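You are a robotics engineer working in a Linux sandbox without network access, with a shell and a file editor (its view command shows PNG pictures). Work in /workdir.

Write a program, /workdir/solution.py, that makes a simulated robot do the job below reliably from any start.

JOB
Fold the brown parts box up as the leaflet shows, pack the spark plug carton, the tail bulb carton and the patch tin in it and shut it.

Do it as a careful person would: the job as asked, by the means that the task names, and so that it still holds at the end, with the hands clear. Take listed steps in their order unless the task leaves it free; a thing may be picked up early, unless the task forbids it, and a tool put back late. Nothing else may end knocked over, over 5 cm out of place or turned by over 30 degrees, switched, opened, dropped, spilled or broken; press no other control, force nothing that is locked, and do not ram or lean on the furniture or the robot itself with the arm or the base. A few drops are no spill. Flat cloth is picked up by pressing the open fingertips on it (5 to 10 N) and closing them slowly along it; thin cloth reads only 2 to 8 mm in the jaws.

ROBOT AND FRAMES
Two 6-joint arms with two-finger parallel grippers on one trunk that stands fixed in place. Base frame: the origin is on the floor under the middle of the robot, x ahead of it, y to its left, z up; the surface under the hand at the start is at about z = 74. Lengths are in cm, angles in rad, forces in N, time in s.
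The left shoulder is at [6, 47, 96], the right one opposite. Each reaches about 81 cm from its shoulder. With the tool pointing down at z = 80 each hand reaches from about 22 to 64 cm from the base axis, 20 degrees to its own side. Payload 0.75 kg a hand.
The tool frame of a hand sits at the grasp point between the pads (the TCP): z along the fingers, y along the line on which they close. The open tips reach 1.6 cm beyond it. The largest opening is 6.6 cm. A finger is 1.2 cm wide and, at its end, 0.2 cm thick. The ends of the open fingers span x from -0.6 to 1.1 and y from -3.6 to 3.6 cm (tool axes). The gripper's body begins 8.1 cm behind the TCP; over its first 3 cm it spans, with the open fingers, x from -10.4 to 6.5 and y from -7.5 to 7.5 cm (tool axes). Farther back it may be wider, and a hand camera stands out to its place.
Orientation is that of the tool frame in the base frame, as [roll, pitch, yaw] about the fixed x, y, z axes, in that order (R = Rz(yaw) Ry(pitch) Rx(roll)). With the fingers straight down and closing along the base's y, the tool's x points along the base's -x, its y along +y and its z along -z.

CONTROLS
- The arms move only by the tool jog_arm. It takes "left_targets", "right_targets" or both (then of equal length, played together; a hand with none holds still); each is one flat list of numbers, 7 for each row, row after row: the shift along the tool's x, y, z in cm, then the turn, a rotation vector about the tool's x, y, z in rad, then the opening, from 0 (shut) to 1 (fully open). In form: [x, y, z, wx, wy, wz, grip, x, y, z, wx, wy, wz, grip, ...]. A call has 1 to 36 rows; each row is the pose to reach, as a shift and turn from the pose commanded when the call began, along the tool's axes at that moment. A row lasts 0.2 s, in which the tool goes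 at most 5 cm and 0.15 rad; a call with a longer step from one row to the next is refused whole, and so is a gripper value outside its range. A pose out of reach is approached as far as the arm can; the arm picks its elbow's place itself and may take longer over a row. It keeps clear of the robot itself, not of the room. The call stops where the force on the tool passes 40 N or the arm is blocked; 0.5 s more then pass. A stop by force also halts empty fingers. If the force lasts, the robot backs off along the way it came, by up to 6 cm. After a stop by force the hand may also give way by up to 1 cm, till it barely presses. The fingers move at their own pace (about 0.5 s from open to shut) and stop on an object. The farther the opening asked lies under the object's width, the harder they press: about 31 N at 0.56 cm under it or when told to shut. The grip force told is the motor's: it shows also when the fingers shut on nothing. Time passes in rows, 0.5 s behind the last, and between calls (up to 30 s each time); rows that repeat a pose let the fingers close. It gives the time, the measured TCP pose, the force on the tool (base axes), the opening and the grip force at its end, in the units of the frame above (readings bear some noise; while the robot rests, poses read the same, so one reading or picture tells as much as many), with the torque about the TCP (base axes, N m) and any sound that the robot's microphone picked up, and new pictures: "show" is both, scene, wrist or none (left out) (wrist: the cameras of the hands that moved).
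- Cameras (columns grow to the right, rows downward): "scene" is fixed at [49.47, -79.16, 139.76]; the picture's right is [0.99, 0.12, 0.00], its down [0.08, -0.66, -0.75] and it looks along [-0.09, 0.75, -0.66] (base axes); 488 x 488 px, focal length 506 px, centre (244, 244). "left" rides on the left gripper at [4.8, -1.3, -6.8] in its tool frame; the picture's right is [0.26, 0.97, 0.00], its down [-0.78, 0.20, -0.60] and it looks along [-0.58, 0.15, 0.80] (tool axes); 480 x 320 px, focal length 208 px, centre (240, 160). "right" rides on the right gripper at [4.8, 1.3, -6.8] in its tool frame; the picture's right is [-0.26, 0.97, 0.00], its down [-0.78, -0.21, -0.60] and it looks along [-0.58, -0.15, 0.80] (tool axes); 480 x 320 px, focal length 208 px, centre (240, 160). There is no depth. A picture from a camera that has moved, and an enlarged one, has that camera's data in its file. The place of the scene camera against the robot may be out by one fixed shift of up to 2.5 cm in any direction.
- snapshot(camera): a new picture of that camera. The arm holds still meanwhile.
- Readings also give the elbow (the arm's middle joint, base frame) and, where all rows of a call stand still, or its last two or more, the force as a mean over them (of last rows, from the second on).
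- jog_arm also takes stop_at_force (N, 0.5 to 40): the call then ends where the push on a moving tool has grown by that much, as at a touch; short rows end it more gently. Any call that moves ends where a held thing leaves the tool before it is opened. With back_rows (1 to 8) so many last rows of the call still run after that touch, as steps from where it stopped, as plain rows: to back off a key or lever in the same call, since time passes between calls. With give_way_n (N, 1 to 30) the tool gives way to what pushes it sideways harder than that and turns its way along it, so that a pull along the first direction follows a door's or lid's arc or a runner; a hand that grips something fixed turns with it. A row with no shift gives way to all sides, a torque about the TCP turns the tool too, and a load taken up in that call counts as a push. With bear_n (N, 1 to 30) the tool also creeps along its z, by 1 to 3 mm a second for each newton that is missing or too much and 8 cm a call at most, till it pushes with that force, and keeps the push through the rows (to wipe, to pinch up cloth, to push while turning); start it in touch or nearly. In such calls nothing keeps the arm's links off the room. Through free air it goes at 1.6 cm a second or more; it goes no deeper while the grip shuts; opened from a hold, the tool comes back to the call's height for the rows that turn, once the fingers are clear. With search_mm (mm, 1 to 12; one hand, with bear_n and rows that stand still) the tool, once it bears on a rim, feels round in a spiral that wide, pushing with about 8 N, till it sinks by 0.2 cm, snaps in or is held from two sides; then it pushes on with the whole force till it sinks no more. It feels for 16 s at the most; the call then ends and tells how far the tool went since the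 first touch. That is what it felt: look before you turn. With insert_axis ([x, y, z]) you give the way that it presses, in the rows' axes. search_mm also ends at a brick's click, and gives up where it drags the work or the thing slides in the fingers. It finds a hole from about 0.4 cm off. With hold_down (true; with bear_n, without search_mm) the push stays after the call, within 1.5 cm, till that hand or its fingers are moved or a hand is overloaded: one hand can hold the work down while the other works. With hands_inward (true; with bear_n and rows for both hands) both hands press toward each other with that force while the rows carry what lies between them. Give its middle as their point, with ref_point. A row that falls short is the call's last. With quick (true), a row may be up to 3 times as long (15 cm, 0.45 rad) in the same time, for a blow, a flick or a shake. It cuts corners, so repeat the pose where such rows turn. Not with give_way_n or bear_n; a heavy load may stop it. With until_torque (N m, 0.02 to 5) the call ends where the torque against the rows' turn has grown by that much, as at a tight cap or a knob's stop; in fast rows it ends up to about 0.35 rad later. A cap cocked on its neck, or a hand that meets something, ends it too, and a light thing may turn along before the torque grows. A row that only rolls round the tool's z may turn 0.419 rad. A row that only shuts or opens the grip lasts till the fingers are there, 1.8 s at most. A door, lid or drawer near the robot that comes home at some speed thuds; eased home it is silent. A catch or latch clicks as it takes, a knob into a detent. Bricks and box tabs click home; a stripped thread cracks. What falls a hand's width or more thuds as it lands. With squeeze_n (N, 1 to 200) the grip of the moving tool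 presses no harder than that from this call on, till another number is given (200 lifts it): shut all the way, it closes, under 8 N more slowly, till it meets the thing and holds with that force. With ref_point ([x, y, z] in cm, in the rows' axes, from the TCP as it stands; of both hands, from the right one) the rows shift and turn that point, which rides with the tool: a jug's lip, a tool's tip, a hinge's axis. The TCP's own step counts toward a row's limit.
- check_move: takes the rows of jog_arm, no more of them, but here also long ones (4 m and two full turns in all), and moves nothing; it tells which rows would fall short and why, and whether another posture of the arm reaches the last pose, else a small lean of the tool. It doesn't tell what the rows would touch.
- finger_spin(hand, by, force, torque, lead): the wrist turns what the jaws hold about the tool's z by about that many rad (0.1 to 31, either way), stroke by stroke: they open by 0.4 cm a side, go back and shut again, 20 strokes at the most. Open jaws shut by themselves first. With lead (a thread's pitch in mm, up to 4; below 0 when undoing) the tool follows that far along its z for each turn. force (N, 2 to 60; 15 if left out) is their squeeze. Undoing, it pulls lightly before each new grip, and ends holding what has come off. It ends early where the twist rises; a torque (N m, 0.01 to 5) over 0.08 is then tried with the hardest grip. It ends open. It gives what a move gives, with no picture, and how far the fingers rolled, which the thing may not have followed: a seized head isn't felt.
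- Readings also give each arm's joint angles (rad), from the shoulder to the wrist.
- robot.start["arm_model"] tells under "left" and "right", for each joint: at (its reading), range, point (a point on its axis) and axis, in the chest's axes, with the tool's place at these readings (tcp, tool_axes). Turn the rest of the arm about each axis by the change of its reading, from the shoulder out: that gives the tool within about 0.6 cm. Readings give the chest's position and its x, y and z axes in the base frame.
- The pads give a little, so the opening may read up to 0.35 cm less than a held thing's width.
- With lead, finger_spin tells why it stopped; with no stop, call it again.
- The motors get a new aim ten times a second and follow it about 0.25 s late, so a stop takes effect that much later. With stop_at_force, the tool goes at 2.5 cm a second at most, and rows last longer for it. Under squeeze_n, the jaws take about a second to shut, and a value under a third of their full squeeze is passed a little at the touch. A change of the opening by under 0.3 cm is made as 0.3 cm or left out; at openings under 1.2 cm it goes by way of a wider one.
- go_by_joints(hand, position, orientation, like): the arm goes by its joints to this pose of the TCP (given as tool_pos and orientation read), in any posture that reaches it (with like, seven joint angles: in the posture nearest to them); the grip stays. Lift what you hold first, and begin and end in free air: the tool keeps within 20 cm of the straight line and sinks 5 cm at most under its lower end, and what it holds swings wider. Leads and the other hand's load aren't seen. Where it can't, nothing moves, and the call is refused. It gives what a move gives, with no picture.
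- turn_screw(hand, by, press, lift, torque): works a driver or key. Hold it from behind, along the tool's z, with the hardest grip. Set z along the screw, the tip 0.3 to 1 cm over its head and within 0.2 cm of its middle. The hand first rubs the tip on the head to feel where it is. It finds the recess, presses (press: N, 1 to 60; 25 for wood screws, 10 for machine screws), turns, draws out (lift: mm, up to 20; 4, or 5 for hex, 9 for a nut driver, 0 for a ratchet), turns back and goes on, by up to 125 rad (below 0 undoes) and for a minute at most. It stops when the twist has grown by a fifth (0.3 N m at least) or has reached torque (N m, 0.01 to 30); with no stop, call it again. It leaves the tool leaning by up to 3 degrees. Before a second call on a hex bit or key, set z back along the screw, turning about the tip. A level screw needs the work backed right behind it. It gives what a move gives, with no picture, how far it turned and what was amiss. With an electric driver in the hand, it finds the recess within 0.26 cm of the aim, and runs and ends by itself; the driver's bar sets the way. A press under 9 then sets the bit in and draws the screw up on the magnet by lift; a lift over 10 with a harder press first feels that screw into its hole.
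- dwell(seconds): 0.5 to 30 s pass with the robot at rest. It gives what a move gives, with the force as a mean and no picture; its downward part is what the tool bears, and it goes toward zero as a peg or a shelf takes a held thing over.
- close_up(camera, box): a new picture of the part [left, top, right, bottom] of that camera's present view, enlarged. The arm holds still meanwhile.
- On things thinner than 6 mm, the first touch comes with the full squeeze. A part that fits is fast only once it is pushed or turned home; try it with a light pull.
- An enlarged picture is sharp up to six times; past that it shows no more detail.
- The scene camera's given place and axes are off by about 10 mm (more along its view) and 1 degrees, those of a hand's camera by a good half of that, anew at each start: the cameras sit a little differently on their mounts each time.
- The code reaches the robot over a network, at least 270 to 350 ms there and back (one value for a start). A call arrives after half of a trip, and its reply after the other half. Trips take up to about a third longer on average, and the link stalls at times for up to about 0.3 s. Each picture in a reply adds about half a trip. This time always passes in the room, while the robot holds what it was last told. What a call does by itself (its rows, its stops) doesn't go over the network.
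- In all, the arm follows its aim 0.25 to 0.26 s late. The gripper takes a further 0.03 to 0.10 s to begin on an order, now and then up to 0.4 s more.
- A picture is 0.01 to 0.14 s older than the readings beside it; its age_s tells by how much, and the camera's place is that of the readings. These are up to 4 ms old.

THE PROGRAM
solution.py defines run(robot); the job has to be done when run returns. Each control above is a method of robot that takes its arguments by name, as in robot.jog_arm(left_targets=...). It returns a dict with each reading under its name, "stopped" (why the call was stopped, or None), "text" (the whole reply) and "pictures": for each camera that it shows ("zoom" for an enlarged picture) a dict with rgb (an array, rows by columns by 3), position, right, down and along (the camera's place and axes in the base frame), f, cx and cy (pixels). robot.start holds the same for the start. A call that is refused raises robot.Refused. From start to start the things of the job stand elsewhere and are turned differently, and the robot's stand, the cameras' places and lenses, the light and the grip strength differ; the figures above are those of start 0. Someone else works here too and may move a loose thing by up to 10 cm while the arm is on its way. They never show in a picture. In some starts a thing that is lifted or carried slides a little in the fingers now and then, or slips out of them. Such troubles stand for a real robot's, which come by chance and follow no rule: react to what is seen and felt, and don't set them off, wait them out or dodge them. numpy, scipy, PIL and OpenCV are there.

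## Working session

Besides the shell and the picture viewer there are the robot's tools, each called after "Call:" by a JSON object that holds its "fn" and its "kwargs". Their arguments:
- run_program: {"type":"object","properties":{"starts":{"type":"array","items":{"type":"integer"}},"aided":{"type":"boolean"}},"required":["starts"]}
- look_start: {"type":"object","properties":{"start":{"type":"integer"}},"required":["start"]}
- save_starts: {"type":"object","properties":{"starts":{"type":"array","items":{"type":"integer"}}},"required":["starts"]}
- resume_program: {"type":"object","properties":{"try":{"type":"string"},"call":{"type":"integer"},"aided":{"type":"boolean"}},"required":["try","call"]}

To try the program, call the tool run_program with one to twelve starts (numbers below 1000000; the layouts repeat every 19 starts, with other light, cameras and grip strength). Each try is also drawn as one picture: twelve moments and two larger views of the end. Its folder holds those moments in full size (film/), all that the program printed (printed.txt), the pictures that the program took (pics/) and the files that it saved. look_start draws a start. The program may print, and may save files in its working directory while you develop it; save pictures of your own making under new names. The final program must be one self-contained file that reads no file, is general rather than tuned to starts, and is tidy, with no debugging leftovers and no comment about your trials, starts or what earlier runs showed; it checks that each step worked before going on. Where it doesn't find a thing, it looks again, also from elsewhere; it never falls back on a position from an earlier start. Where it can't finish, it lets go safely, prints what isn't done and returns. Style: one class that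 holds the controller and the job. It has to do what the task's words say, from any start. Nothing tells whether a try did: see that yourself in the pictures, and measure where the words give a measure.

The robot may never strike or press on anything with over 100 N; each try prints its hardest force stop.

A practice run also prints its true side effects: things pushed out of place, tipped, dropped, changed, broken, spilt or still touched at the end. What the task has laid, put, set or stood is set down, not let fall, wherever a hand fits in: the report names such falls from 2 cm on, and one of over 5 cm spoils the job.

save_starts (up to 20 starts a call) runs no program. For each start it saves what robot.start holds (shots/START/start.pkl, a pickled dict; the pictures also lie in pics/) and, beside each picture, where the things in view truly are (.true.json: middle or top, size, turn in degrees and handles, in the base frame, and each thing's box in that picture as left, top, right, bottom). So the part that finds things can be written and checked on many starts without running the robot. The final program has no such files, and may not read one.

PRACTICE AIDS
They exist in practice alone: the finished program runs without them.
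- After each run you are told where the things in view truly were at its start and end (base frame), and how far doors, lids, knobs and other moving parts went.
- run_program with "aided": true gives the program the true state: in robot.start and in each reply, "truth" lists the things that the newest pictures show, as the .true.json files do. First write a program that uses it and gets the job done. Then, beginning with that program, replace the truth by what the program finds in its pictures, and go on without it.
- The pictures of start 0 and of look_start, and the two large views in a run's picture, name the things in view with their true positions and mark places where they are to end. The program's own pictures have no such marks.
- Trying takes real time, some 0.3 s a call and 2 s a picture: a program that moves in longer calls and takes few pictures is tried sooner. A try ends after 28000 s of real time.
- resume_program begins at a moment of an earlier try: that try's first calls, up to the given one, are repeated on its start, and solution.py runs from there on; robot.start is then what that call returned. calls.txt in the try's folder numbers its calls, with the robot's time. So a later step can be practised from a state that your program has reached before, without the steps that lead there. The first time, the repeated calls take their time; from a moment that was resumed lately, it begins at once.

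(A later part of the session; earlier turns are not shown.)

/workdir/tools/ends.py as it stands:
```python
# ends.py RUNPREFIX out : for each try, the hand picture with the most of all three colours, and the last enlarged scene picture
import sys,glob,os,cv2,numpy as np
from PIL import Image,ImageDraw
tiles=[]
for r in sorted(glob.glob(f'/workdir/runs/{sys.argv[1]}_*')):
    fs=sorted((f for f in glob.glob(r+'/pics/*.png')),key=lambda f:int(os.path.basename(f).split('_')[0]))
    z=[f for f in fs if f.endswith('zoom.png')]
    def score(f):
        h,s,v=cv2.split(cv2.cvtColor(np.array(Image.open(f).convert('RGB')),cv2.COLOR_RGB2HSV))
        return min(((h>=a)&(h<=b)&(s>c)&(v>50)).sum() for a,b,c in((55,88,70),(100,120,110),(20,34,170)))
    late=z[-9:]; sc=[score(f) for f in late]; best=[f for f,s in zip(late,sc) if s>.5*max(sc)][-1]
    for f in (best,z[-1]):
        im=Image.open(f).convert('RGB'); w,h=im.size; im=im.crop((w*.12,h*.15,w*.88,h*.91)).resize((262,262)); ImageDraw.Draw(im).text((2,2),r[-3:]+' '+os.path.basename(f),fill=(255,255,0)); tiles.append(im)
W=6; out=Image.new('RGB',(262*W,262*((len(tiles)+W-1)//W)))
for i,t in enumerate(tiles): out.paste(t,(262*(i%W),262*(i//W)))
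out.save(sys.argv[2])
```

Call:
{"fn": "run_program", "kwargs": {"starts": [712,713,714,715,716,717,718,719,720,721,722,723], "aided": false}}

```text
start 712: the program ran to its end; ended at 1868 s after 790 calls; force stops 0; side effects: none; picture: runs/108_start712/film.png
truly, at the start (base frame, cm): brown parts box middle [43.6, 6.5, 74.1], turned -172.0 degrees; spark plug carton middle [57.2, 31.6, 75.2], turned 135.0 degrees; brown parts box inside top [43.7, 6.3, 74.3], turned -172.0 degrees; tail bulb carton middle [42.2, 47.0, 75.3], turned 47.0 degrees; patch tin middle [43.3, -35.9, 75.0], turned -130.0 degrees; brown parts box right back ear middle [33.0, -5.3, 74.1], turned to 0.0 degrees (shut 90.0, open 0.0); brown parts box right lid wing middle [35.5, -15.1, 74.1], turned to 0.0 degrees (shut 90.0, open 0.0); brown parts box back wall middle [45.1, -3.6, 74.1], turned to -0.0 degrees (shut 90.0, open 0.0); brown parts box right side middle [31.5, 4.8, 74.1], turned to 0.0 degrees (shut 90.0, open 0.0); brown parts box lid middle [46.5, -13.2, 74.1], turned to 0.0 degrees (shut 90.0, open 0.0); brown parts box inner wall middle [41.4, 22.3, 74.1], turned to -0.0 degrees (shut 90.0, open 0.0); brown parts box wall top middle [41.8, 19.5, 74.1], turned to -0.0 degrees (shut 90.0, open 0.0); brown parts box front wall middle [42.2, 16.6, 74.1], turned to -0.0 degrees (shut 90.0, open 0.0); brown parts box right front ear middle [30.1, 14.9, 74.1], turned to -0.0 degrees (shut 90.0, open 0.0); brown parts box lid flap middle [47.8, -22.4, 74.1], turned to 0.0 degrees (shut 90.0, open 0.0); brown parts box left front ear middle [54.3, 18.4, 74.1], turned to -0.0 degrees (shut 90.0, open 0.0)
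truly, at the end (base frame, cm): brown parts box right back ear middle [33.9, -7.5, 76.7], turned to 89.5 degrees (shut 90.0, open 0.0); brown parts box wall top middle [41.0, 7.0, 79.3], turned to 83.0 degrees (shut 90.0, open 0.0)
truly, parts that move: brown parts box right back ear turns from 90 (shut) to 0 (open) degrees: 0 at the start, -52.7 to 152.2 on the way, 89.5 at the end; brown parts box right lid wing turns from 90 (shut) to 0 (open) degrees: 0 at the start, 0 to 163 on the way, 97.1 at the end; brown parts box back wall turns from 90 (shut) to 0 (open) degrees: -0 at the start, -1.6 to 90.5 on the way, 87.6 at the end; brown parts box right side turns from 90 (shut) to 0 (open) degrees: 0 at the start, 0 to 153.2 on the way, 90 at the end; brown parts box lid turns from 90 (shut) to 0 (open) degrees: 0 at the start, -0.5 to 93.7 on the way, 93.7 at the end; brown parts box inner wall turns from 90 (shut) to 0 (open) degrees: -0 at the start, -0 to 106.1 on the way, 96.1 at the end; brown parts box wall top turns from 90 (shut) to 0 (open) degrees: -0 at the start, -0 to 97.4 on the way, 83 at the end; brown parts box front wall turns from 90 (shut) to 0 (open) degrees: -0 at the start, -2.7 to 90.5 on the way, 89.5 at the end
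The box is folded, packed and shut.

start 713: the program ran to its end; ended at 1749 s after 721 calls; force stops 0; side effects: none; picture: runs/108_start713/film.png
truly, at the start (base frame, cm): brown parts box middle [44.5, -3.0, 74.1], turned 15.0 degrees; spark plug carton middle [59.0, 29.3, 75.2], turned 5.0 degrees; brown parts box inside top [44.4, -2.9, 74.3], turned 15.0 degrees; tail bulb carton middle [40.6, 37.1, 75.3], turned -39.0 degrees; patch tin middle [52.8, -35.8, 75.0], turned 39.0 degrees; brown parts box left front ear middle [35.4, -16.1, 74.1], turned to -0.0 degrees (shut 90.0, open 0.0); brown parts box left side middle [32.7, -6.2, 74.1], turned to 0.0 degrees (shut 90.0, open 0.0); brown parts box lid flap middle [36.8, 25.1, 74.1], turned to 0.0 degrees (shut 90.0, open 0.0); brown parts box front wall middle [47.1, -12.9, 74.1], turned to -0.0 degrees (shut 90.0, open 0.0); brown parts box wall top middle [47.9, -15.7, 74.1], turned to -0.0 degrees (shut 90.0, open 0.0); brown parts box lid middle [39.2, 16.2, 74.1], turned to 0.0 degrees (shut 90.0, open 0.0); brown parts box inner wall middle [48.7, -18.4, 74.1], turned to -0.0 degrees (shut 90.0, open 0.0); brown parts box left lid wing middle [28.4, 13.6, 74.1], turned to 0.0 degrees (shut 90.0, open 0.0); brown parts box left back ear middle [30.0, 3.6, 74.1], turned to 0.0 degrees (shut 90.0, open 0.0); brown parts box right lid wing middle [49.9, 19.4, 74.1], turned to 0.0 degrees (shut 90.0, open 0.0); brown parts box back wall middle [41.8, 6.9, 74.1], turned to -0.0 degrees (shut 90.0, open 0.0)
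truly, at the end (base frame, cm): brown parts box back wall middle [41.2, 7.6, 76.7], turned to 90.1 degrees (shut 90.0, open 0.0); brown parts box left side middle [31.6, 0.0, 76.7], turned to 89.8 degrees (shut 90.0, open 0.0); brown parts box lid middle [41.3, 0.5, 79.0], turned to 92.2 degrees (shut 90.0, open 0.0); brown parts box left front ear middle [34.5, -7.4, 76.7], turned to 89.6 degrees (shut 90.0, open 0.0); brown parts box wall top middle [41.3, -7.4, 79.3], turned to 80.1 degrees (shut 90.0, open 0.0)
truly, parts that move: brown parts box left front ear turns from 90 (shut) to 0 (open) degrees: -0 at the start, -34.9 to 151.3 on the way, 89.6 at the end; brown parts box left side turns from 90 (shut) to 0 (open) degrees: 0 at the start, 0 to 148.5 on the way, 89.8 at the end; brown parts box lid flap turns from 90 (shut) to 0 (open) degrees: 0 at the start, 0 to 110.5 on the way, 88 at the end; brown parts box front wall turns from 90 (shut) to 0 (open) degrees: -0 at the start, -1.7 to 90.5 on the way, 89.5 at the end; brown parts box wall top turns from 90 (shut) to 0 (open) degrees: -0 at the start, -0 to 97.2 on the way, 80.1 at the end; brown parts box lid turns from 90 (shut) to 0 (open) degrees: 0 at the start, -0.7 to 92.2 on the way, 92.2 at the end; brown parts box inner wall turns from 90 (shut) to 0 (open) degrees: -0 at the start, -0 to 105.4 on the way, 99 at the end; brown parts box left lid wing turns from 90 (shut) to 0 (open) degrees: 0 at the start, 0 to 162.4 on the way, 95 at the end
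The box is folded, packed and shut.

start 714: the program ran to its end; ended at 1707 s after 687 calls; force stops 0; side effects: none; picture: runs/108_start714/film.png
truly, at the start (base frame, cm): brown parts box middle [44.5, 6.3, 74.1], turned 180.0 degrees; spark plug carton middle [37.9, 43.3, 75.2], turned -113.0 degrees; brown parts box inside top [44.5, 6.1, 74.3], turned 180.0 degrees; tail bulb carton middle [64.9, 19.1, 75.3], turned 61.0 degrees; patch tin middle [54.5, -40.4, 75.0], turned -101.0 degrees; brown parts box right lid wing middle [33.2, -13.9, 74.1], turned to 0.0 degrees (shut 90.0, open 0.0); brown parts box right back ear middle [32.2, -3.8, 74.1], turned to 0.0 degrees (shut 90.0, open 0.0); brown parts box lid middle [44.3, -13.6, 74.1], turned to 0.0 degrees (shut 90.0, open 0.0); brown parts box back wall middle [44.4, -3.9, 74.1], turned to -0.0 degrees (shut 90.0, open 0.0); brown parts box inner wall middle [44.6, 22.2, 74.1], turned to -0.0 degrees (shut 90.0, open 0.0); brown parts box right side middle [32.3, 6.4, 74.1], turned to 0.0 degrees (shut 90.0, open 0.0); brown parts box lid flap middle [44.3, -22.9, 74.1], turned to 0.0 degrees (shut 90.0, open 0.0); brown parts box wall top middle [44.6, 19.4, 74.1], turned to -0.0 degrees (shut 90.0, open 0.0); brown parts box right front ear middle [32.3, 16.6, 74.1], turned to -0.0 degrees (shut 90.0, open 0.0); brown parts box front wall middle [44.5, 16.5, 74.1], turned to -0.0 degrees (shut 90.0, open 0.0); brown parts box left lid wing middle [55.5, -14.0, 74.1], turned to 0.0 degrees (shut 90.0, open 0.0)
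truly, at the end (base frame, cm): brown parts box back wall middle [41.5, -7.2, 76.7], turned to 90.3 degrees (shut 90.0, open 0.0); brown parts box right lid wing middle [32.5, 0.2, 77.2], turned to 94.3 degrees (shut 90.0, open 0.0); brown parts box right side middle [31.8, 0.4, 76.7], turned to 89.3 degrees (shut 90.0, open 0.0); brown parts box lid middle [41.5, 0.0, 79.1], turned to 90.7 degrees (shut 90.0, open 0.0); brown parts box wall top middle [41.5, 7.8, 79.3], turned to 81.8 degrees (shut 90.0, open 0.0)
truly, parts that move: brown parts box right lid wing turns from 90 (shut) to 0 (open) degrees: 0 at the start, 0 to 160.5 on the way, 94.3 at the end; brown parts box right back ear turns from 90 (shut) to 0 (open) degrees: 0 at the start, -27.9 to 151 on the way, 89.8 at the end; brown parts box lid turns from 90 (shut) to 0 (open) degrees: 0 at the start, -0.3 to 90.7 on the way, 90.7 at the end; brown parts box back wall turns from 90 (shut) to 0 (open) degrees: -0 at the start, -1.5 to 90.5 on the way, 90.3 at the end; brown parts box inner wall turns from 90 (shut) to 0 (open) degrees: -0 at the start, -1.1 to 107.3 on the way, 97.3 at the end; brown parts box right side turns from 90 (shut) to 0 (open) degrees: 0 at the start, 0 to 146.8 on the way, 89.3 at the end; brown parts box lid flap turns from 90 (shut) to 0 (open) degrees: 0 at the start, 0 to 113.1 on the way, 89.6 at the end; brown parts box wall top turns from 90 (shut) to 0 (open) degrees: -0 at the start, -0 to 97.7 on the way, 81.8 at the end
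The box is folded, packed and shut.

start 715: the program ran to its end; ended at 1788 s after 722 calls; force stops 0; side effects: none; picture: runs/108_start715/film.png
truly, at the start (base frame, cm): brown parts box middle [41.5, -5.8, 74.1], turned 8.0 degrees; spark plug carton middle [27.4, 33.5, 75.2], turned -8.0 degrees; brown parts box inside top [41.5, -5.7, 74.3], turned 8.0 degrees; tail bulb carton middle [54.2, 29.2, 75.3], turned 81.0 degrees; patch tin middle [33.5, -41.6, 75.0], turned 3.0 degrees; brown parts box left side middle [29.4, -7.5, 74.1], turned to 0.0 degrees (shut 90.0, open 0.0); brown parts box left front ear middle [30.8, -17.6, 74.1], turned to -0.0 degrees (shut 90.0, open 0.0); brown parts box front wall middle [42.9, -16.0, 74.1], turned to -0.0 degrees (shut 90.0, open 0.0); brown parts box wall top middle [43.3, -18.8, 74.1], turned to -0.0 degrees (shut 90.0, open 0.0); brown parts box left back ear middle [28.1, 2.6, 74.1], turned to 0.0 degrees (shut 90.0, open 0.0); brown parts box inner wall middle [43.7, -21.6, 74.1], turned to -0.0 degrees (shut 90.0, open 0.0); brown parts box back wall middle [40.1, 4.3, 74.1], turned to -0.0 degrees (shut 90.0, open 0.0); brown parts box right side middle [53.6, -4.2, 74.1], turned to 0.0 degrees (shut 90.0, open 0.0); brown parts box right front ear middle [55.0, -14.3, 74.1], turned to -0.0 degrees (shut 90.0, open 0.0); brown parts box left lid wing middle [27.7, 12.7, 74.1], turned to 0.0 degrees (shut 90.0, open 0.0); brown parts box right back ear middle [52.2, 5.9, 74.1], turned to 0.0 degrees (shut 90.0, open 0.0)
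truly, at the end (base frame, cm): 
truly, parts that move: brown parts box left side turns from 90 (shut) to 0 (open) degrees: 0 at the start, 0 to 152.1 on the way, 90.1 at the end; brown parts box left front ear turns from 90 (shut) to 0 (open) degrees: -0 at the start, -49.2 to 150.1 on the way, 89.6 at the end; brown parts box front wall turns from 90 (shut) to 0 (open) degrees: -0 at the start, -1.4 to 90.5 on the way, 89.5 at the end; brown parts box wall top turns from 90 (shut) to 0 (open) degrees: -0 at the start, -0.2 to 97.7 on the way, 81.2 at the end; brown parts box left back ear turns from 90 (shut) to 0 (open) degrees: 0 at the start, -49.2 to 149.4 on the way, 89.7 at the end; brown parts box inner wall turns from 90 (shut) to 0 (open) degrees: -0 at the start, -0 to 103.6 on the way, 97.9 at the end; brown parts box back wall turns from 90 (shut) to 0 (open) degrees: -0 at the start, -1.7 to 90.5 on the way, 90.2 at the end; brown parts box right side turns from 90 (shut) to 0 (open) degrees: 0 at the start, 0 to 145.3 on the way, 89.3 at the end
The box is folded, packed and shut.

start 716: the program ran to its end; ended at 3546 s after 1440 calls; force stops 0; side effects: none; picture: runs/108_start716/film.png
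truly, at the start (base frame, cm): brown parts box middle [45.4, 19.5, 74.1], turned 152.0 degrees; spark plug carton middle [53.9, 46.3, 75.2], turned 87.0 degrees; brown parts box inside top [45.3, 19.4, 74.3], turned 152.0 degrees; tail bulb carton middle [39.5, 42.8, 75.3], turned -116.0 degrees; patch tin middle [43.4, -30.0, 75.0], turned -143.0 degrees; brown parts box right lid wing middle [26.1, 6.7, 74.1], turned to 0.0 degrees (shut 90.0, open 0.0); brown parts box lid middle [36.2, 1.9, 74.1], turned to 0.0 degrees (shut 90.0, open 0.0); brown parts box lid flap middle [31.9, -6.3, 74.1], turned to 0.0 degrees (shut 90.0, open 0.0); brown parts box right back ear middle [29.9, 16.2, 74.1], turned to 0.0 degrees (shut 90.0, open 0.0); brown parts box back wall middle [40.7, 10.5, 74.1], turned to -0.0 degrees (shut 90.0, open 0.0); brown parts box left lid wing middle [45.9, -3.6, 74.1], turned to 0.0 degrees (shut 90.0, open 0.0); brown parts box left back ear middle [51.5, 4.9, 74.1], turned to 0.0 degrees (shut 90.0, open 0.0); brown parts box right side middle [34.6, 25.2, 74.1], turned to 0.0 degrees (shut 90.0, open 0.0); brown parts box right front ear middle [39.3, 34.3, 74.1], turned to -0.0 degrees (shut 90.0, open 0.0); brown parts box inner wall middle [52.8, 33.7, 74.1], turned to -0.0 degrees (shut 90.0, open 0.0); brown parts box wall top middle [51.5, 31.2, 74.1], turned to -0.0 degrees (shut 90.0, open 0.0)
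truly, at the end (base frame, cm): brown parts box middle [41.2, -0.2, 74.1], turned 180.0 degrees
truly, parts that move: brown parts box right lid wing turns from 90 (shut) to 0 (open) degrees: 0 at the start, 0 to 159.4 on the way, 92.6 at the end; brown parts box lid turns from 90 (shut) to 0 (open) degrees: 0 at the start, -0.6 to 93.5 on the way, 93.5 at the end; brown parts box lid flap turns from 90 (shut) to 0 (open) degrees: 0 at the start, 0 to 108.6 on the way, 86.4 at the end; brown parts box right back ear turns from 90 (shut) to 0 (open) degrees: 0 at the start, -39.1 to 151.2 on the way, 89.5 at the end; brown parts box back wall turns from 90 (shut) to 0 (open) degrees: -0 at the start, -1.6 to 90.5 on the way, 88.7 at the end; brown parts box left lid wing turns from 90 (shut) to 0 (open) degrees: 0 at the start, 0 to 154.7 on the way, 89.8 at the end; brown parts box left back ear turns from 90 (shut) to 0 (open) degrees: 0 at the start, -32.4 to 151.6 on the way, 89.5 at the end; brown parts box right side turns from 90 (shut) to 0 (open) degrees: 0 at the start, 0 to 149.5 on the way, 89.5 at the end
The box is folded, packed and shut.

start 717: the program ran to its end; ended at 1747 s after 715 calls; force stops 0; side effects: none; picture: runs/108_start717/film.png
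truly, at the start (base frame, cm): brown parts box middle [40.9, -0.2, 74.1], turned 28.0 degrees; spark plug carton middle [39.9, 37.3, 75.2], turned -7.0 degrees; brown parts box inside top [40.8, -0.1, 74.3], turned 28.0 degrees; tail bulb carton middle [51.5, 30.6, 75.3], turned -46.0 degrees; patch tin middle [48.3, -29.0, 75.0], turned 89.0 degrees; brown parts box left side middle [30.1, -5.9, 74.1], turned to 0.0 degrees (shut 90.0, open 0.0); brown parts box left front ear middle [34.8, -15.0, 74.1], turned to -0.0 degrees (shut 90.0, open 0.0); brown parts box front wall middle [45.6, -9.3, 74.1], turned to -0.0 degrees (shut 90.0, open 0.0); brown parts box left back ear middle [25.4, 3.1, 74.1], turned to 0.0 degrees (shut 90.0, open 0.0); brown parts box wall top middle [47.0, -11.8, 74.1], turned to -0.0 degrees (shut 90.0, open 0.0); brown parts box back wall middle [36.1, 8.8, 74.1], turned to -0.0 degrees (shut 90.0, open 0.0); brown parts box right lid wing middle [41.3, 22.9, 74.1], turned to 0.0 degrees (shut 90.0, open 0.0); brown parts box lid middle [31.6, 17.4, 74.1], turned to -0.0 degrees (shut 90.0, open 0.0); brown parts box inner wall middle [48.3, -14.3, 74.1], turned to -0.0 degrees (shut 90.0, open 0.0); brown parts box lid flap middle [27.3, 25.6, 74.1], turned to 0.0 degrees (shut 90.0, open 0.0); brown parts box right back ear middle [47.0, 14.5, 74.1], turned to 0.0 degrees (shut 90.0, open 0.0)
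truly, at the end (base frame, cm): 
truly, parts that move: brown parts box left side turns from 90 (shut) to 0 (open) degrees: 0 at the start, 0 to 147.9 on the way, 89.8 at the end; brown parts box left front ear turns from 90 (shut) to 0 (open) degrees: -0 at the start, -35.9 to 151.8 on the way, 89.6 at the end; brown parts box front wall turns from 90 (shut) to 0 (open) degrees: -0 at the start, -3.2 to 90.6 on the way, 89.5 at the end; brown parts box left back ear turns from 90 (shut) to 0 (open) degrees: 0 at the start, -35.9 to 151.6 on the way, 89.6 at the end; brown parts box wall top turns from 90 (shut) to 0 (open) degrees: -0 at the start, -0.1 to 97.5 on the way, 80.6 at the end; brown parts box back wall turns from 90 (shut) to 0 (open) degrees: -0 at the start, -1.1 to 90.5 on the way, 90 at the end; brown parts box right lid wing turns from 90 (shut) to 0 (open) degrees: 0 at the start, 0 to 160.7 on the way, 95.6 at the end; brown parts box lid turns from 90 (shut) to 0 (open) degrees: -0 at the start, -0.5 to 91.2 on the way, 91.2 at the end
The box is folded, packed and shut.

start 718: the program ran to its end; ended at 1695 s after 688 calls; force stops 0; side effects: none; picture: runs/108_start718/film.png
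truly, at the start (base frame, cm): brown parts box middle [39.9, 0.5, 74.1], turned -163.0 degrees; spark plug carton middle [39.3, 38.8, 75.2], turned 155.0 degrees; brown parts box inside top [39.9, 0.3, 74.3], turned -163.0 degrees; tail bulb carton middle [35.6, 28.6, 75.3], turned 108.0 degrees; patch tin middle [30.5, -37.9, 75.0], turned 158.0 degrees; brown parts box right back ear middle [31.2, -12.8, 74.1], turned to 0.0 degrees (shut 90.0, open 0.0); brown parts box inner wall middle [35.2, 15.7, 74.1], turned to -0.0 degrees (shut 90.0, open 0.0); brown parts box right side middle [28.2, -3.1, 74.1], turned to 0.0 degrees (shut 90.0, open 0.0); brown parts box back wall middle [42.9, -9.3, 74.1], turned to -0.0 degrees (shut 90.0, open 0.0); brown parts box wall top middle [36.0, 13.0, 74.1], turned to -0.0 degrees (shut 90.0, open 0.0); brown parts box right lid wing middle [35.1, -22.2, 74.1], turned to 0.0 degrees (shut 90.0, open 0.0); brown parts box front wall middle [36.9, 10.2, 74.1], turned to -0.0 degrees (shut 90.0, open 0.0); brown parts box lid middle [45.7, -18.6, 74.1], turned to 0.0 degrees (shut 90.0, open 0.0); brown parts box left front ear middle [48.5, 13.8, 74.1], turned to -0.0 degrees (shut 90.0, open 0.0); brown parts box right front ear middle [25.2, 6.7, 74.1], turned to -0.0 degrees (shut 90.0, open 0.0); brown parts box left back ear middle [54.5, -5.7, 74.1], turned to 0.0 degrees (shut 90.0, open 0.0)
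truly, at the end (base frame, cm): brown parts box back wall middle [40.8, -7.1, 76.7], turned to 87.5 degrees (shut 90.0, open 0.0); brown parts box right lid wing middle [31.3, 0.0, 77.3], turned to 88.1 degrees (shut 90.0, open 0.0); brown parts box right side middle [30.9, 0.4, 76.7], turned to 89.9 degrees (shut 90.0, open 0.0); brown parts box lid middle [40.6, 0.0, 79.2], turned to 92.8 degrees (shut 90.0, open 0.0); brown parts box wall top middle [40.3, 8.0, 79.3], turned to 80.0 degrees (shut 90.0, open 0.0)
truly, parts that move: brown parts box right back ear turns from 90 (shut) to 0 (open) degrees: 0 at the start, -44.6 to 151.3 on the way, 89.5 at the end; brown parts box inner wall turns from 90 (shut) to 0 (open) degrees: -0 at the start, -0 to 106.4 on the way, 99.1 at the end; brown parts box right side turns from 90 (shut) to 0 (open) degrees: 0 at the start, 0 to 150.9 on the way, 89.9 at the end; brown parts box back wall turns from 90 (shut) to 0 (open) degrees: -0 at the start, -1.6 to 90.5 on the way, 87.5 at the end; brown parts box wall top turns from 90 (shut) to 0 (open) degrees: -0 at the start, -0 to 97.4 on the way, 80 at the end; brown parts box right lid wing turns from 90 (shut) to 0 (open) degrees: 0 at the start, 0 to 151 on the way, 88.1 at the end; brown parts box front wall turns from 90 (shut) to 0 (open) degrees: -0 at the start, -3.1 to 90.5 on the way, 89.5 at the end; brown parts box lid turns from 90 (shut) to 0 (open) degrees: 0 at the start, -0.6 to 92.8 on the way, 92.8 at the end
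The box is folded, packed and shut.

start 719: the program ran to its end; ended at 1902 s after 765 calls; force stops 0; side effects: none; picture: runs/108_start719/film.png
truly, at the start (base frame, cm): brown parts box middle [44.5, 13.0, 74.1], turned 140.0 degrees; spark plug carton middle [65.4, 31.8, 75.2], turned -155.0 degrees; brown parts box inside top [44.4, 12.9, 74.3], turned 140.0 degrees; tail bulb carton middle [61.4, 39.3, 75.3], turned -46.0 degrees; patch tin middle [58.2, -23.3, 75.0], turned 128.0 degrees; brown parts box lid middle [31.8, -2.3, 74.1], turned to -0.0 degrees (shut 90.0, open 0.0); brown parts box left lid wing middle [40.2, -9.7, 74.1], turned to 0.0 degrees (shut 90.0, open 0.0); brown parts box lid flap middle [25.9, -9.5, 74.1], turned to 0.0 degrees (shut 90.0, open 0.0); brown parts box back wall middle [38.0, 5.1, 74.1], turned to -0.0 degrees (shut 90.0, open 0.0); brown parts box right front ear middle [41.6, 28.7, 74.1], turned to -0.0 degrees (shut 90.0, open 0.0); brown parts box left back ear middle [47.4, -2.6, 74.1], turned to 0.0 degrees (shut 90.0, open 0.0); brown parts box right lid wing middle [23.0, 4.5, 74.1], turned to 0.0 degrees (shut 90.0, open 0.0); brown parts box right side middle [35.1, 20.8, 74.1], turned to 0.0 degrees (shut 90.0, open 0.0); brown parts box wall top middle [52.8, 23.1, 74.1], turned to -0.0 degrees (shut 90.0, open 0.0); brown parts box front wall middle [51.0, 20.9, 74.1], turned to -0.0 degrees (shut 90.0, open 0.0); brown parts box inner wall middle [54.7, 25.3, 74.1], turned to -0.0 degrees (shut 90.0, open 0.0)
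truly, at the end (base frame, cm): brown parts box middle [40.6, 0.4, 74.1], turned -180.0 degrees; brown parts box right front ear middle [33.9, 7.7, 76.7], turned to 89.6 degrees (shut 90.0, open 0.0); brown parts box wall top middle [40.6, 7.8, 79.3], turned to 81.1 degrees (shut 90.0, open 0.0)
truly, parts that move: brown parts box lid turns from 90 (shut) to 0 (open) degrees: -0 at the start, -0.5 to 91.1 on the way, 91.1 at the end; brown parts box left lid wing turns from 90 (shut) to 0 (open) degrees: 0 at the start, 0 to 161.5 on the way, 95.7 at the end; brown parts box lid flap turns from 90 (shut) to 0 (open) degrees: 0 at the start, 0 to 108.4 on the way, 89.1 at the end; brown parts box back wall turns from 90 (shut) to 0 (open) degrees: -0 at the start, -1.9 to 90.5 on the way, 89.9 at the end; brown parts box right front ear turns from 90 (shut) to 0 (open) degrees: -0 at the start, -38.6 to 150.8 on the way, 89.6 at the end; brown parts box left back ear turns from 90 (shut) to 0 (open) degrees: 0 at the start, -29.4 to 149.4 on the way, 89.6 at the end; brown parts box right lid wing turns from 90 (shut) to 0 (open) degrees: 0 at the start, 0 to 158.5 on the way, 93 at the end; brown parts box right side turns from 90 (shut) to 0 (open) degrees: 0 at the start, 0 to 149.3 on the way, 89.7 at the end
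The box is folded, packed and shut.

start 720: the program ran to its end; ended at 1718 s after 712 calls; force stops 0; side effects: none; picture: runs/108_start720/film.png
truly, at the start (base frame, cm): brown parts box middle [39.6, 4.1, 74.1], turned -160.0 degrees; spark plug carton middle [32.5, 31.2, 75.2], turned 96.0 degrees; brown parts box inside top [39.6, 4.0, 74.3], turned -160.0 degrees; tail bulb carton middle [46.8, 35.1, 75.3], turned -47.0 degrees; patch tin middle [33.7, -30.9, 75.0], turned 126.0 degrees; brown parts box right back ear middle [31.5, -9.5, 74.1], turned to 0.0 degrees (shut 90.0, open 0.0); brown parts box back wall middle [43.0, -5.5, 74.1], turned to -0.0 degrees (shut 90.0, open 0.0); brown parts box right side middle [28.1, 0.1, 74.1], turned to 0.0 degrees (shut 90.0, open 0.0); brown parts box right lid wing middle [35.8, -18.7, 74.1], turned to 0.0 degrees (shut 90.0, open 0.0); brown parts box lid middle [46.2, -14.6, 74.1], turned to 0.0 degrees (shut 90.0, open 0.0); brown parts box left front ear middle [47.7, 17.9, 74.1], turned to -0.0 degrees (shut 90.0, open 0.0); brown parts box right front ear middle [24.7, 9.7, 74.1], turned to -0.0 degrees (shut 90.0, open 0.0); brown parts box inner wall middle [34.3, 19.2, 74.1], turned to -0.0 degrees (shut 90.0, open 0.0); brown parts box front wall middle [36.2, 13.8, 74.1], turned to -0.0 degrees (shut 90.0, open 0.0); brown parts box left back ear middle [54.5, -1.4, 74.1], turned to 0.0 degrees (shut 90.0, open 0.0); brown parts box wall top middle [35.2, 16.5, 74.1], turned to -0.0 degrees (shut 90.0, open 0.0)
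truly, at the end (base frame, cm): brown parts box wall top middle [40.2, 8.0, 79.3], turned to 80.7 degrees (shut 90.0, open 0.0); brown parts box front wall middle [40.2, 8.4, 76.7], turned to 89.5 degrees (shut 90.0, open 0.0)
truly, parts that move: brown parts box right back ear turns from 90 (shut) to 0 (open) degrees: 0 at the start, -37.8 to 151.4 on the way, 89.6 at the end; brown parts box back wall turns from 90 (shut) to 0 (open) degrees: -0 at the start, -1.6 to 90.5 on the way, 89.9 at the end; brown parts box right side turns from 90 (shut) to 0 (open) degrees: 0 at the start, 0 to 149.2 on the way, 89.9 at the end; brown parts box right lid wing turns from 90 (shut) to 0 (open) degrees: 0 at the start, 0 to 162.2 on the way, 95 at the end; brown parts box lid turns from 90 (shut) to 0 (open) degrees: 0 at the start, -0.7 to 90.4 on the way, 90.4 at the end; brown parts box left front ear turns from 90 (shut) to 0 (open) degrees: -0 at the start, -27 to 151 on the way, 89.6 at the end; brown parts box right front ear turns from 90 (shut) to 0 (open) degrees: -0 at the start, -37.9 to 150.9 on the way, 89.6 at the end; brown parts box inner wall turns from 90 (shut) to 0 (open) degrees: -0 at the start, -0 to 106.9 on the way, 98.4 at the end
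The box is folded, packed and shut.

start 721: the program ran to its end; ended at 2076 s after 863 calls; force stops 0; side effects: none; picture: runs/108_start721/film.png
truly, at the start (base frame, cm): brown parts box middle [45.6, 20.7, 74.1], turned 167.0 degrees; spark plug carton middle [69.8, 33.7, 75.2], turned -106.0 degrees; brown parts box inside top [45.6, 20.6, 74.3], turned 167.0 degrees; tail bulb carton middle [50.7, 45.6, 75.3], turned -37.0 degrees; patch tin middle [47.0, -32.1, 75.0], turned -114.0 degrees; brown parts box inner wall middle [49.1, 36.3, 74.1], turned to -0.0 degrees (shut 90.0, open 0.0); brown parts box wall top middle [48.5, 33.5, 74.1], turned to -0.0 degrees (shut 90.0, open 0.0); brown parts box front wall middle [47.9, 30.7, 74.1], turned to -0.0 degrees (shut 90.0, open 0.0); brown parts box right front ear middle [36.0, 33.4, 74.1], turned to -0.0 degrees (shut 90.0, open 0.0); brown parts box right lid wing middle [30.3, 3.5, 74.1], turned to 0.0 degrees (shut 90.0, open 0.0); brown parts box left front ear middle [59.8, 28.0, 74.1], turned to -0.0 degrees (shut 90.0, open 0.0); brown parts box right side middle [33.7, 23.4, 74.1], turned to -0.0 degrees (shut 90.0, open 0.0); brown parts box lid flap middle [39.1, -7.7, 74.1], turned to 0.0 degrees (shut 90.0, open 0.0); brown parts box lid middle [41.2, 1.3, 74.1], turned to -0.0 degrees (shut 90.0, open 0.0); brown parts box right back ear middle [31.5, 13.5, 74.1], turned to 0.0 degrees (shut 90.0, open 0.0); brown parts box left side middle [57.5, 18.0, 74.1], turned to 0.0 degrees (shut 90.0, open 0.0)
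truly, at the end (base frame, cm): brown parts box middle [40.8, 0.3, 74.1], turned 179.0 degrees; brown parts box wall top middle [40.9, 7.6, 79.3], turned to 81.0 degrees (shut 90.0, open 0.0); brown parts box front wall middle [40.9, 8.0, 76.7], turned to 89.5 degrees (shut 90.0, open 0.0); brown parts box lid flap middle [40.9, 6.9, 76.5], turned to 87.4 degrees (shut 90.0, open 0.0); brown parts box right side middle [31.1, 0.4, 76.7], turned to 89.5 degrees (shut 90.0, open 0.0); brown parts box right lid wing middle [31.6, 0.1, 77.0], turned to 90.5 degrees (shut 90.0, open 0.0); brown parts box lid middle [40.8, -0.2, 78.9], turned to 92.8 degrees (shut 90.0, open 0.0); brown parts box right back ear middle [33.9, -7.0, 76.7], turned to 89.7 degrees (shut 90.0, open 0.0)
truly, parts that move: brown parts box inner wall turns from 90 (shut) to 0 (open) degrees: -0 at the start, -0.8 to 109.9 on the way, 98.1 at the end; brown parts box wall top turns from 90 (shut) to 0 (open) degrees: -0 at the start, -0 to 97.8 on the way, 81 at the end; brown parts box front wall turns from 90 (shut) to 0 (open) degrees: -0 at the start, -1.9 to 90.5 on the way, 89.5 at the end; brown parts box right front ear turns from 90 (shut) to 0 (open) degrees: -0 at the start, -37.1 to 151.3 on the way, 89.6 at the end; brown parts box right lid wing turns from 90 (shut) to 0 (open) degrees: 0 at the start, 0 to 154.4 on the way, 90.5 at the end; brown parts box left front ear turns from 90 (shut) to 0 (open) degrees: -0 at the start, -37.2 to 150.4 on the way, 89.6 at the end; brown parts box right side turns from 90 (shut) to 0 (open) degrees: -0 at the start, -0 to 148.7 on the way, 89.5 at the end; brown parts box lid flap turns from 90 (shut) to 0 (open) degrees: 0 at the start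, 0 to 112.4 on the way, 87.4 at the end
The box is folded, packed and shut.

start 722: the program ran to its end; ended at 1822 s after 739 calls; force stops 0; side effects: none; picture: runs/108_start722/film.png
truly, at the start (base frame, cm): brown parts box middle [41.0, 0.5, 74.1], turned 140.0 degrees; spark plug carton middle [34.9, 30.4, 75.2], turned -156.0 degrees; brown parts box inside top [40.9, 0.3, 74.3], turned 140.0 degrees; tail bulb carton middle [50.9, 29.5, 75.3], turned -24.0 degrees; patch tin middle [48.5, -41.0, 75.0], turned -18.0 degrees; brown parts box back wall middle [34.4, -7.4, 74.1], turned to -0.0 degrees (shut 90.0, open 0.0); brown parts box lid middle [28.2, -14.9, 74.1], turned to -0.0 degrees (shut 90.0, open 0.0); brown parts box left back ear middle [43.9, -15.2, 74.1], turned to 0.0 degrees (shut 90.0, open 0.0); brown parts box left lid wing middle [36.6, -22.2, 74.1], turned to 0.0 degrees (shut 90.0, open 0.0); brown parts box right back ear middle [25.1, 0.4, 74.1], turned to 0.0 degrees (shut 90.0, open 0.0); brown parts box right lid wing middle [19.5, -8.0, 74.1], turned to 0.0 degrees (shut 90.0, open 0.0); brown parts box left side middle [50.4, -7.3, 74.1], turned to 0.0 degrees (shut 90.0, open 0.0); brown parts box lid flap middle [22.3, -22.0, 74.1], turned to 0.0 degrees (shut 90.0, open 0.0); brown parts box right side middle [31.6, 8.3, 74.1], turned to 0.0 degrees (shut 90.0, open 0.0); brown parts box right front ear middle [38.1, 16.1, 74.1], turned to -0.0 degrees (shut 90.0, open 0.0); brown parts box front wall middle [47.5, 8.3, 74.1], turned to -0.0 degrees (shut 90.0, open 0.0)
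truly, at the end (base frame, cm): brown parts box back wall middle [40.9, -7.2, 76.7], turned to 87.7 degrees (shut 90.0, open 0.0); brown parts box right lid wing middle [31.7, 0.1, 77.1], turned to 93.5 degrees (shut 90.0, open 0.0); brown parts box right side middle [31.2, 0.5, 76.7], turned to 89.9 degrees (shut 90.0, open 0.0); brown parts box lid middle [40.8, -0.1, 79.1], turned to 93.8 degrees (shut 90.0, open 0.0); brown parts box wall top middle [40.8, 7.9, 79.3], turned to 79.3 degrees (shut 90.0, open 0.0)
truly, parts that move: brown parts box back wall turns from 90 (shut) to 0 (open) degrees: -0 at the start, -1.6 to 90.5 on the way, 87.7 at the end; brown parts box lid turns from 90 (shut) to 0 (open) degrees: -0 at the start, -0.6 to 93.8 on the way, 93.8 at the end; brown parts box left back ear turns from 90 (shut) to 0 (open) degrees: 0 at the start, -28.4 to 151.3 on the way, 89.5 at the end; brown parts box left lid wing turns from 90 (shut) to 0 (open) degrees: 0 at the start, 0 to 159.8 on the way, 94.9 at the end; brown parts box right back ear turns from 90 (shut) to 0 (open) degrees: 0 at the start, -40 to 151.6 on the way, 89.5 at the end; brown parts box right lid wing turns from 90 (shut) to 0 (open) degrees: 0 at the start, 0 to 159.7 on the way, 93.5 at the end; brown parts box left side turns from 90 (shut) to 0 (open) degrees: 0 at the start, 0 to 147.2 on the way, 89.4 at the end; brown parts box lid flap turns from 90 (shut) to 0 (open) degrees: 0 at the start, 0 to 104.3 on the way, 85.9 at the end
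The box is folded, packed and shut.

start 723: the program ran to its end; ended at 1753 s after 720 calls; force stops 0; side effects: none; picture: runs/108_start723/film.png
truly, at the start (base frame, cm): brown parts box middle [41.2, -0.1, 74.1], turned 144.0 degrees; spark plug carton middle [30.3, 32.7, 75.2], turned -140.0 degrees; brown parts box inside top [41.1, -0.2, 74.3], turned 144.0 degrees; tail bulb carton middle [44.2, 29.4, 75.3], turned 157.0 degrees; patch tin middle [42.1, -42.8, 75.0], turned -33.0 degrees; brown parts box lid middle [29.4, -16.1, 74.1], turned to -0.0 degrees (shut 90.0, open 0.0); brown parts box back wall middle [35.2, -8.3, 74.1], turned to -0.0 degrees (shut 90.0, open 0.0); brown parts box right front ear middle [37.5, 15.4, 74.1], turned to -0.0 degrees (shut 90.0, open 0.0); brown parts box left lid wing middle [38.2, -23.0, 74.1], turned to 0.0 degrees (shut 90.0, open 0.0); brown parts box right lid wing middle [20.2, -9.8, 74.1], turned to 0.0 degrees (shut 90.0, open 0.0); brown parts box left back ear middle [45.0, -15.5, 74.1], turned to 0.0 degrees (shut 90.0, open 0.0); brown parts box lid flap middle [23.9, -23.6, 74.1], turned to 0.0 degrees (shut 90.0, open 0.0); brown parts box right back ear middle [25.4, -1.0, 74.1], turned to 0.0 degrees (shut 90.0, open 0.0); brown parts box right side middle [31.4, 7.2, 74.1], turned to 0.0 degrees (shut 90.0, open 0.0); brown parts box wall top middle [49.0, 10.5, 74.1], turned to -0.0 degrees (shut 90.0, open 0.0); brown parts box inner wall middle [50.7, 12.8, 74.1], turned to -0.0 degrees (shut 90.0, open 0.0)
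truly, at the end (base frame, cm): brown parts box middle [40.4, 0.0, 74.1], turned 179.0 degrees; brown parts box right back ear middle [33.5, -7.3, 76.7], turned to 89.5 degrees (shut 90.0, open 0.0)
truly, parts that move: brown parts box lid turns from 90 (shut) to 0 (open) degrees: -0 at the start, -0.6 to 92.8 on the way, 92.8 at the end; brown parts box back wall turns from 90 (shut) to 0 (open) degrees: -0 at the start, -2 to 90.5 on the way, 87.5 at the end; brown parts box right front ear turns from 90 (shut) to 0 (open) degrees: -0 at the start, -34.8 to 150.7 on the way, 89.6 at the end; brown parts box left lid wing turns from 90 (shut) to 0 (open) degrees: 0 at the start, 0 to 156.9 on the way, 91.8 at the end; brown parts box right lid wing turns from 90 (shut) to 0 (open) degrees: 0 at the start, 0 to 161.9 on the way, 95.7 at the end; brown parts box left back ear turns from 90 (shut) to 0 (open) degrees: 0 at the start, -42.1 to 147.7 on the way, 89.5 at the end; brown parts box lid flap turns from 90 (shut) to 0 (open) degrees: 0 at the start, 0 to 107.9 on the way, 87 at the end; brown parts box right back ear turns from 90 (shut) to 0 (open) degrees: 0 at the start, -34.7 to 151.5 on the way, 89.5 at the end
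The box is folded, packed and shut.
```

```bash
cd /workdir; python3 tools/ends.py 108 /tmp/m108.png; for r in runs/108_*; do echo $r $(wc -l < $r/printed.txt) "$(head -c 300 $r/printed.txt | tr '\n' '|')"; done; ls runs/108_start716; head -5 runs/108_start716/calls.txt | cut -c1-200; ls runs/108_start716/pics | wc -l; ls runs/108_start717/pics | wc -l
```

```text
runs/108_start712 1 The box is folded, packed and shut.|
runs/108_start713 1 The box is folded, packed and shut.|
runs/108_start714 1 The box is folded, packed and shut.|
runs/108_start715 1 The box is folded, packed and shut.|
runs/108_start716 1 The box is folded, packed and shut.|
runs/108_start717 1 The box is folded, packed and shut.|
runs/108_start718 1 The box is folded, packed and shut.|
runs/108_start719 1 The box is folded, packed and shut.|
runs/108_start720 1 The box is folded, packed and shut.|
runs/108_start721 1 The box is folded, packed and shut.|
runs/108_start722 1 The box is folded, packed and shut.|
runs/108_start723 1 The box is folded, packed and shut.|
calls.txt
film
film.png
pics
printed.txt
solution.py
1 5.4 s jog_arm
2 5.7 s snapshot
3 8.6 s close_up
4 10.6 s jog_arm
5 11.7 s go_by_joints
554
308
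```

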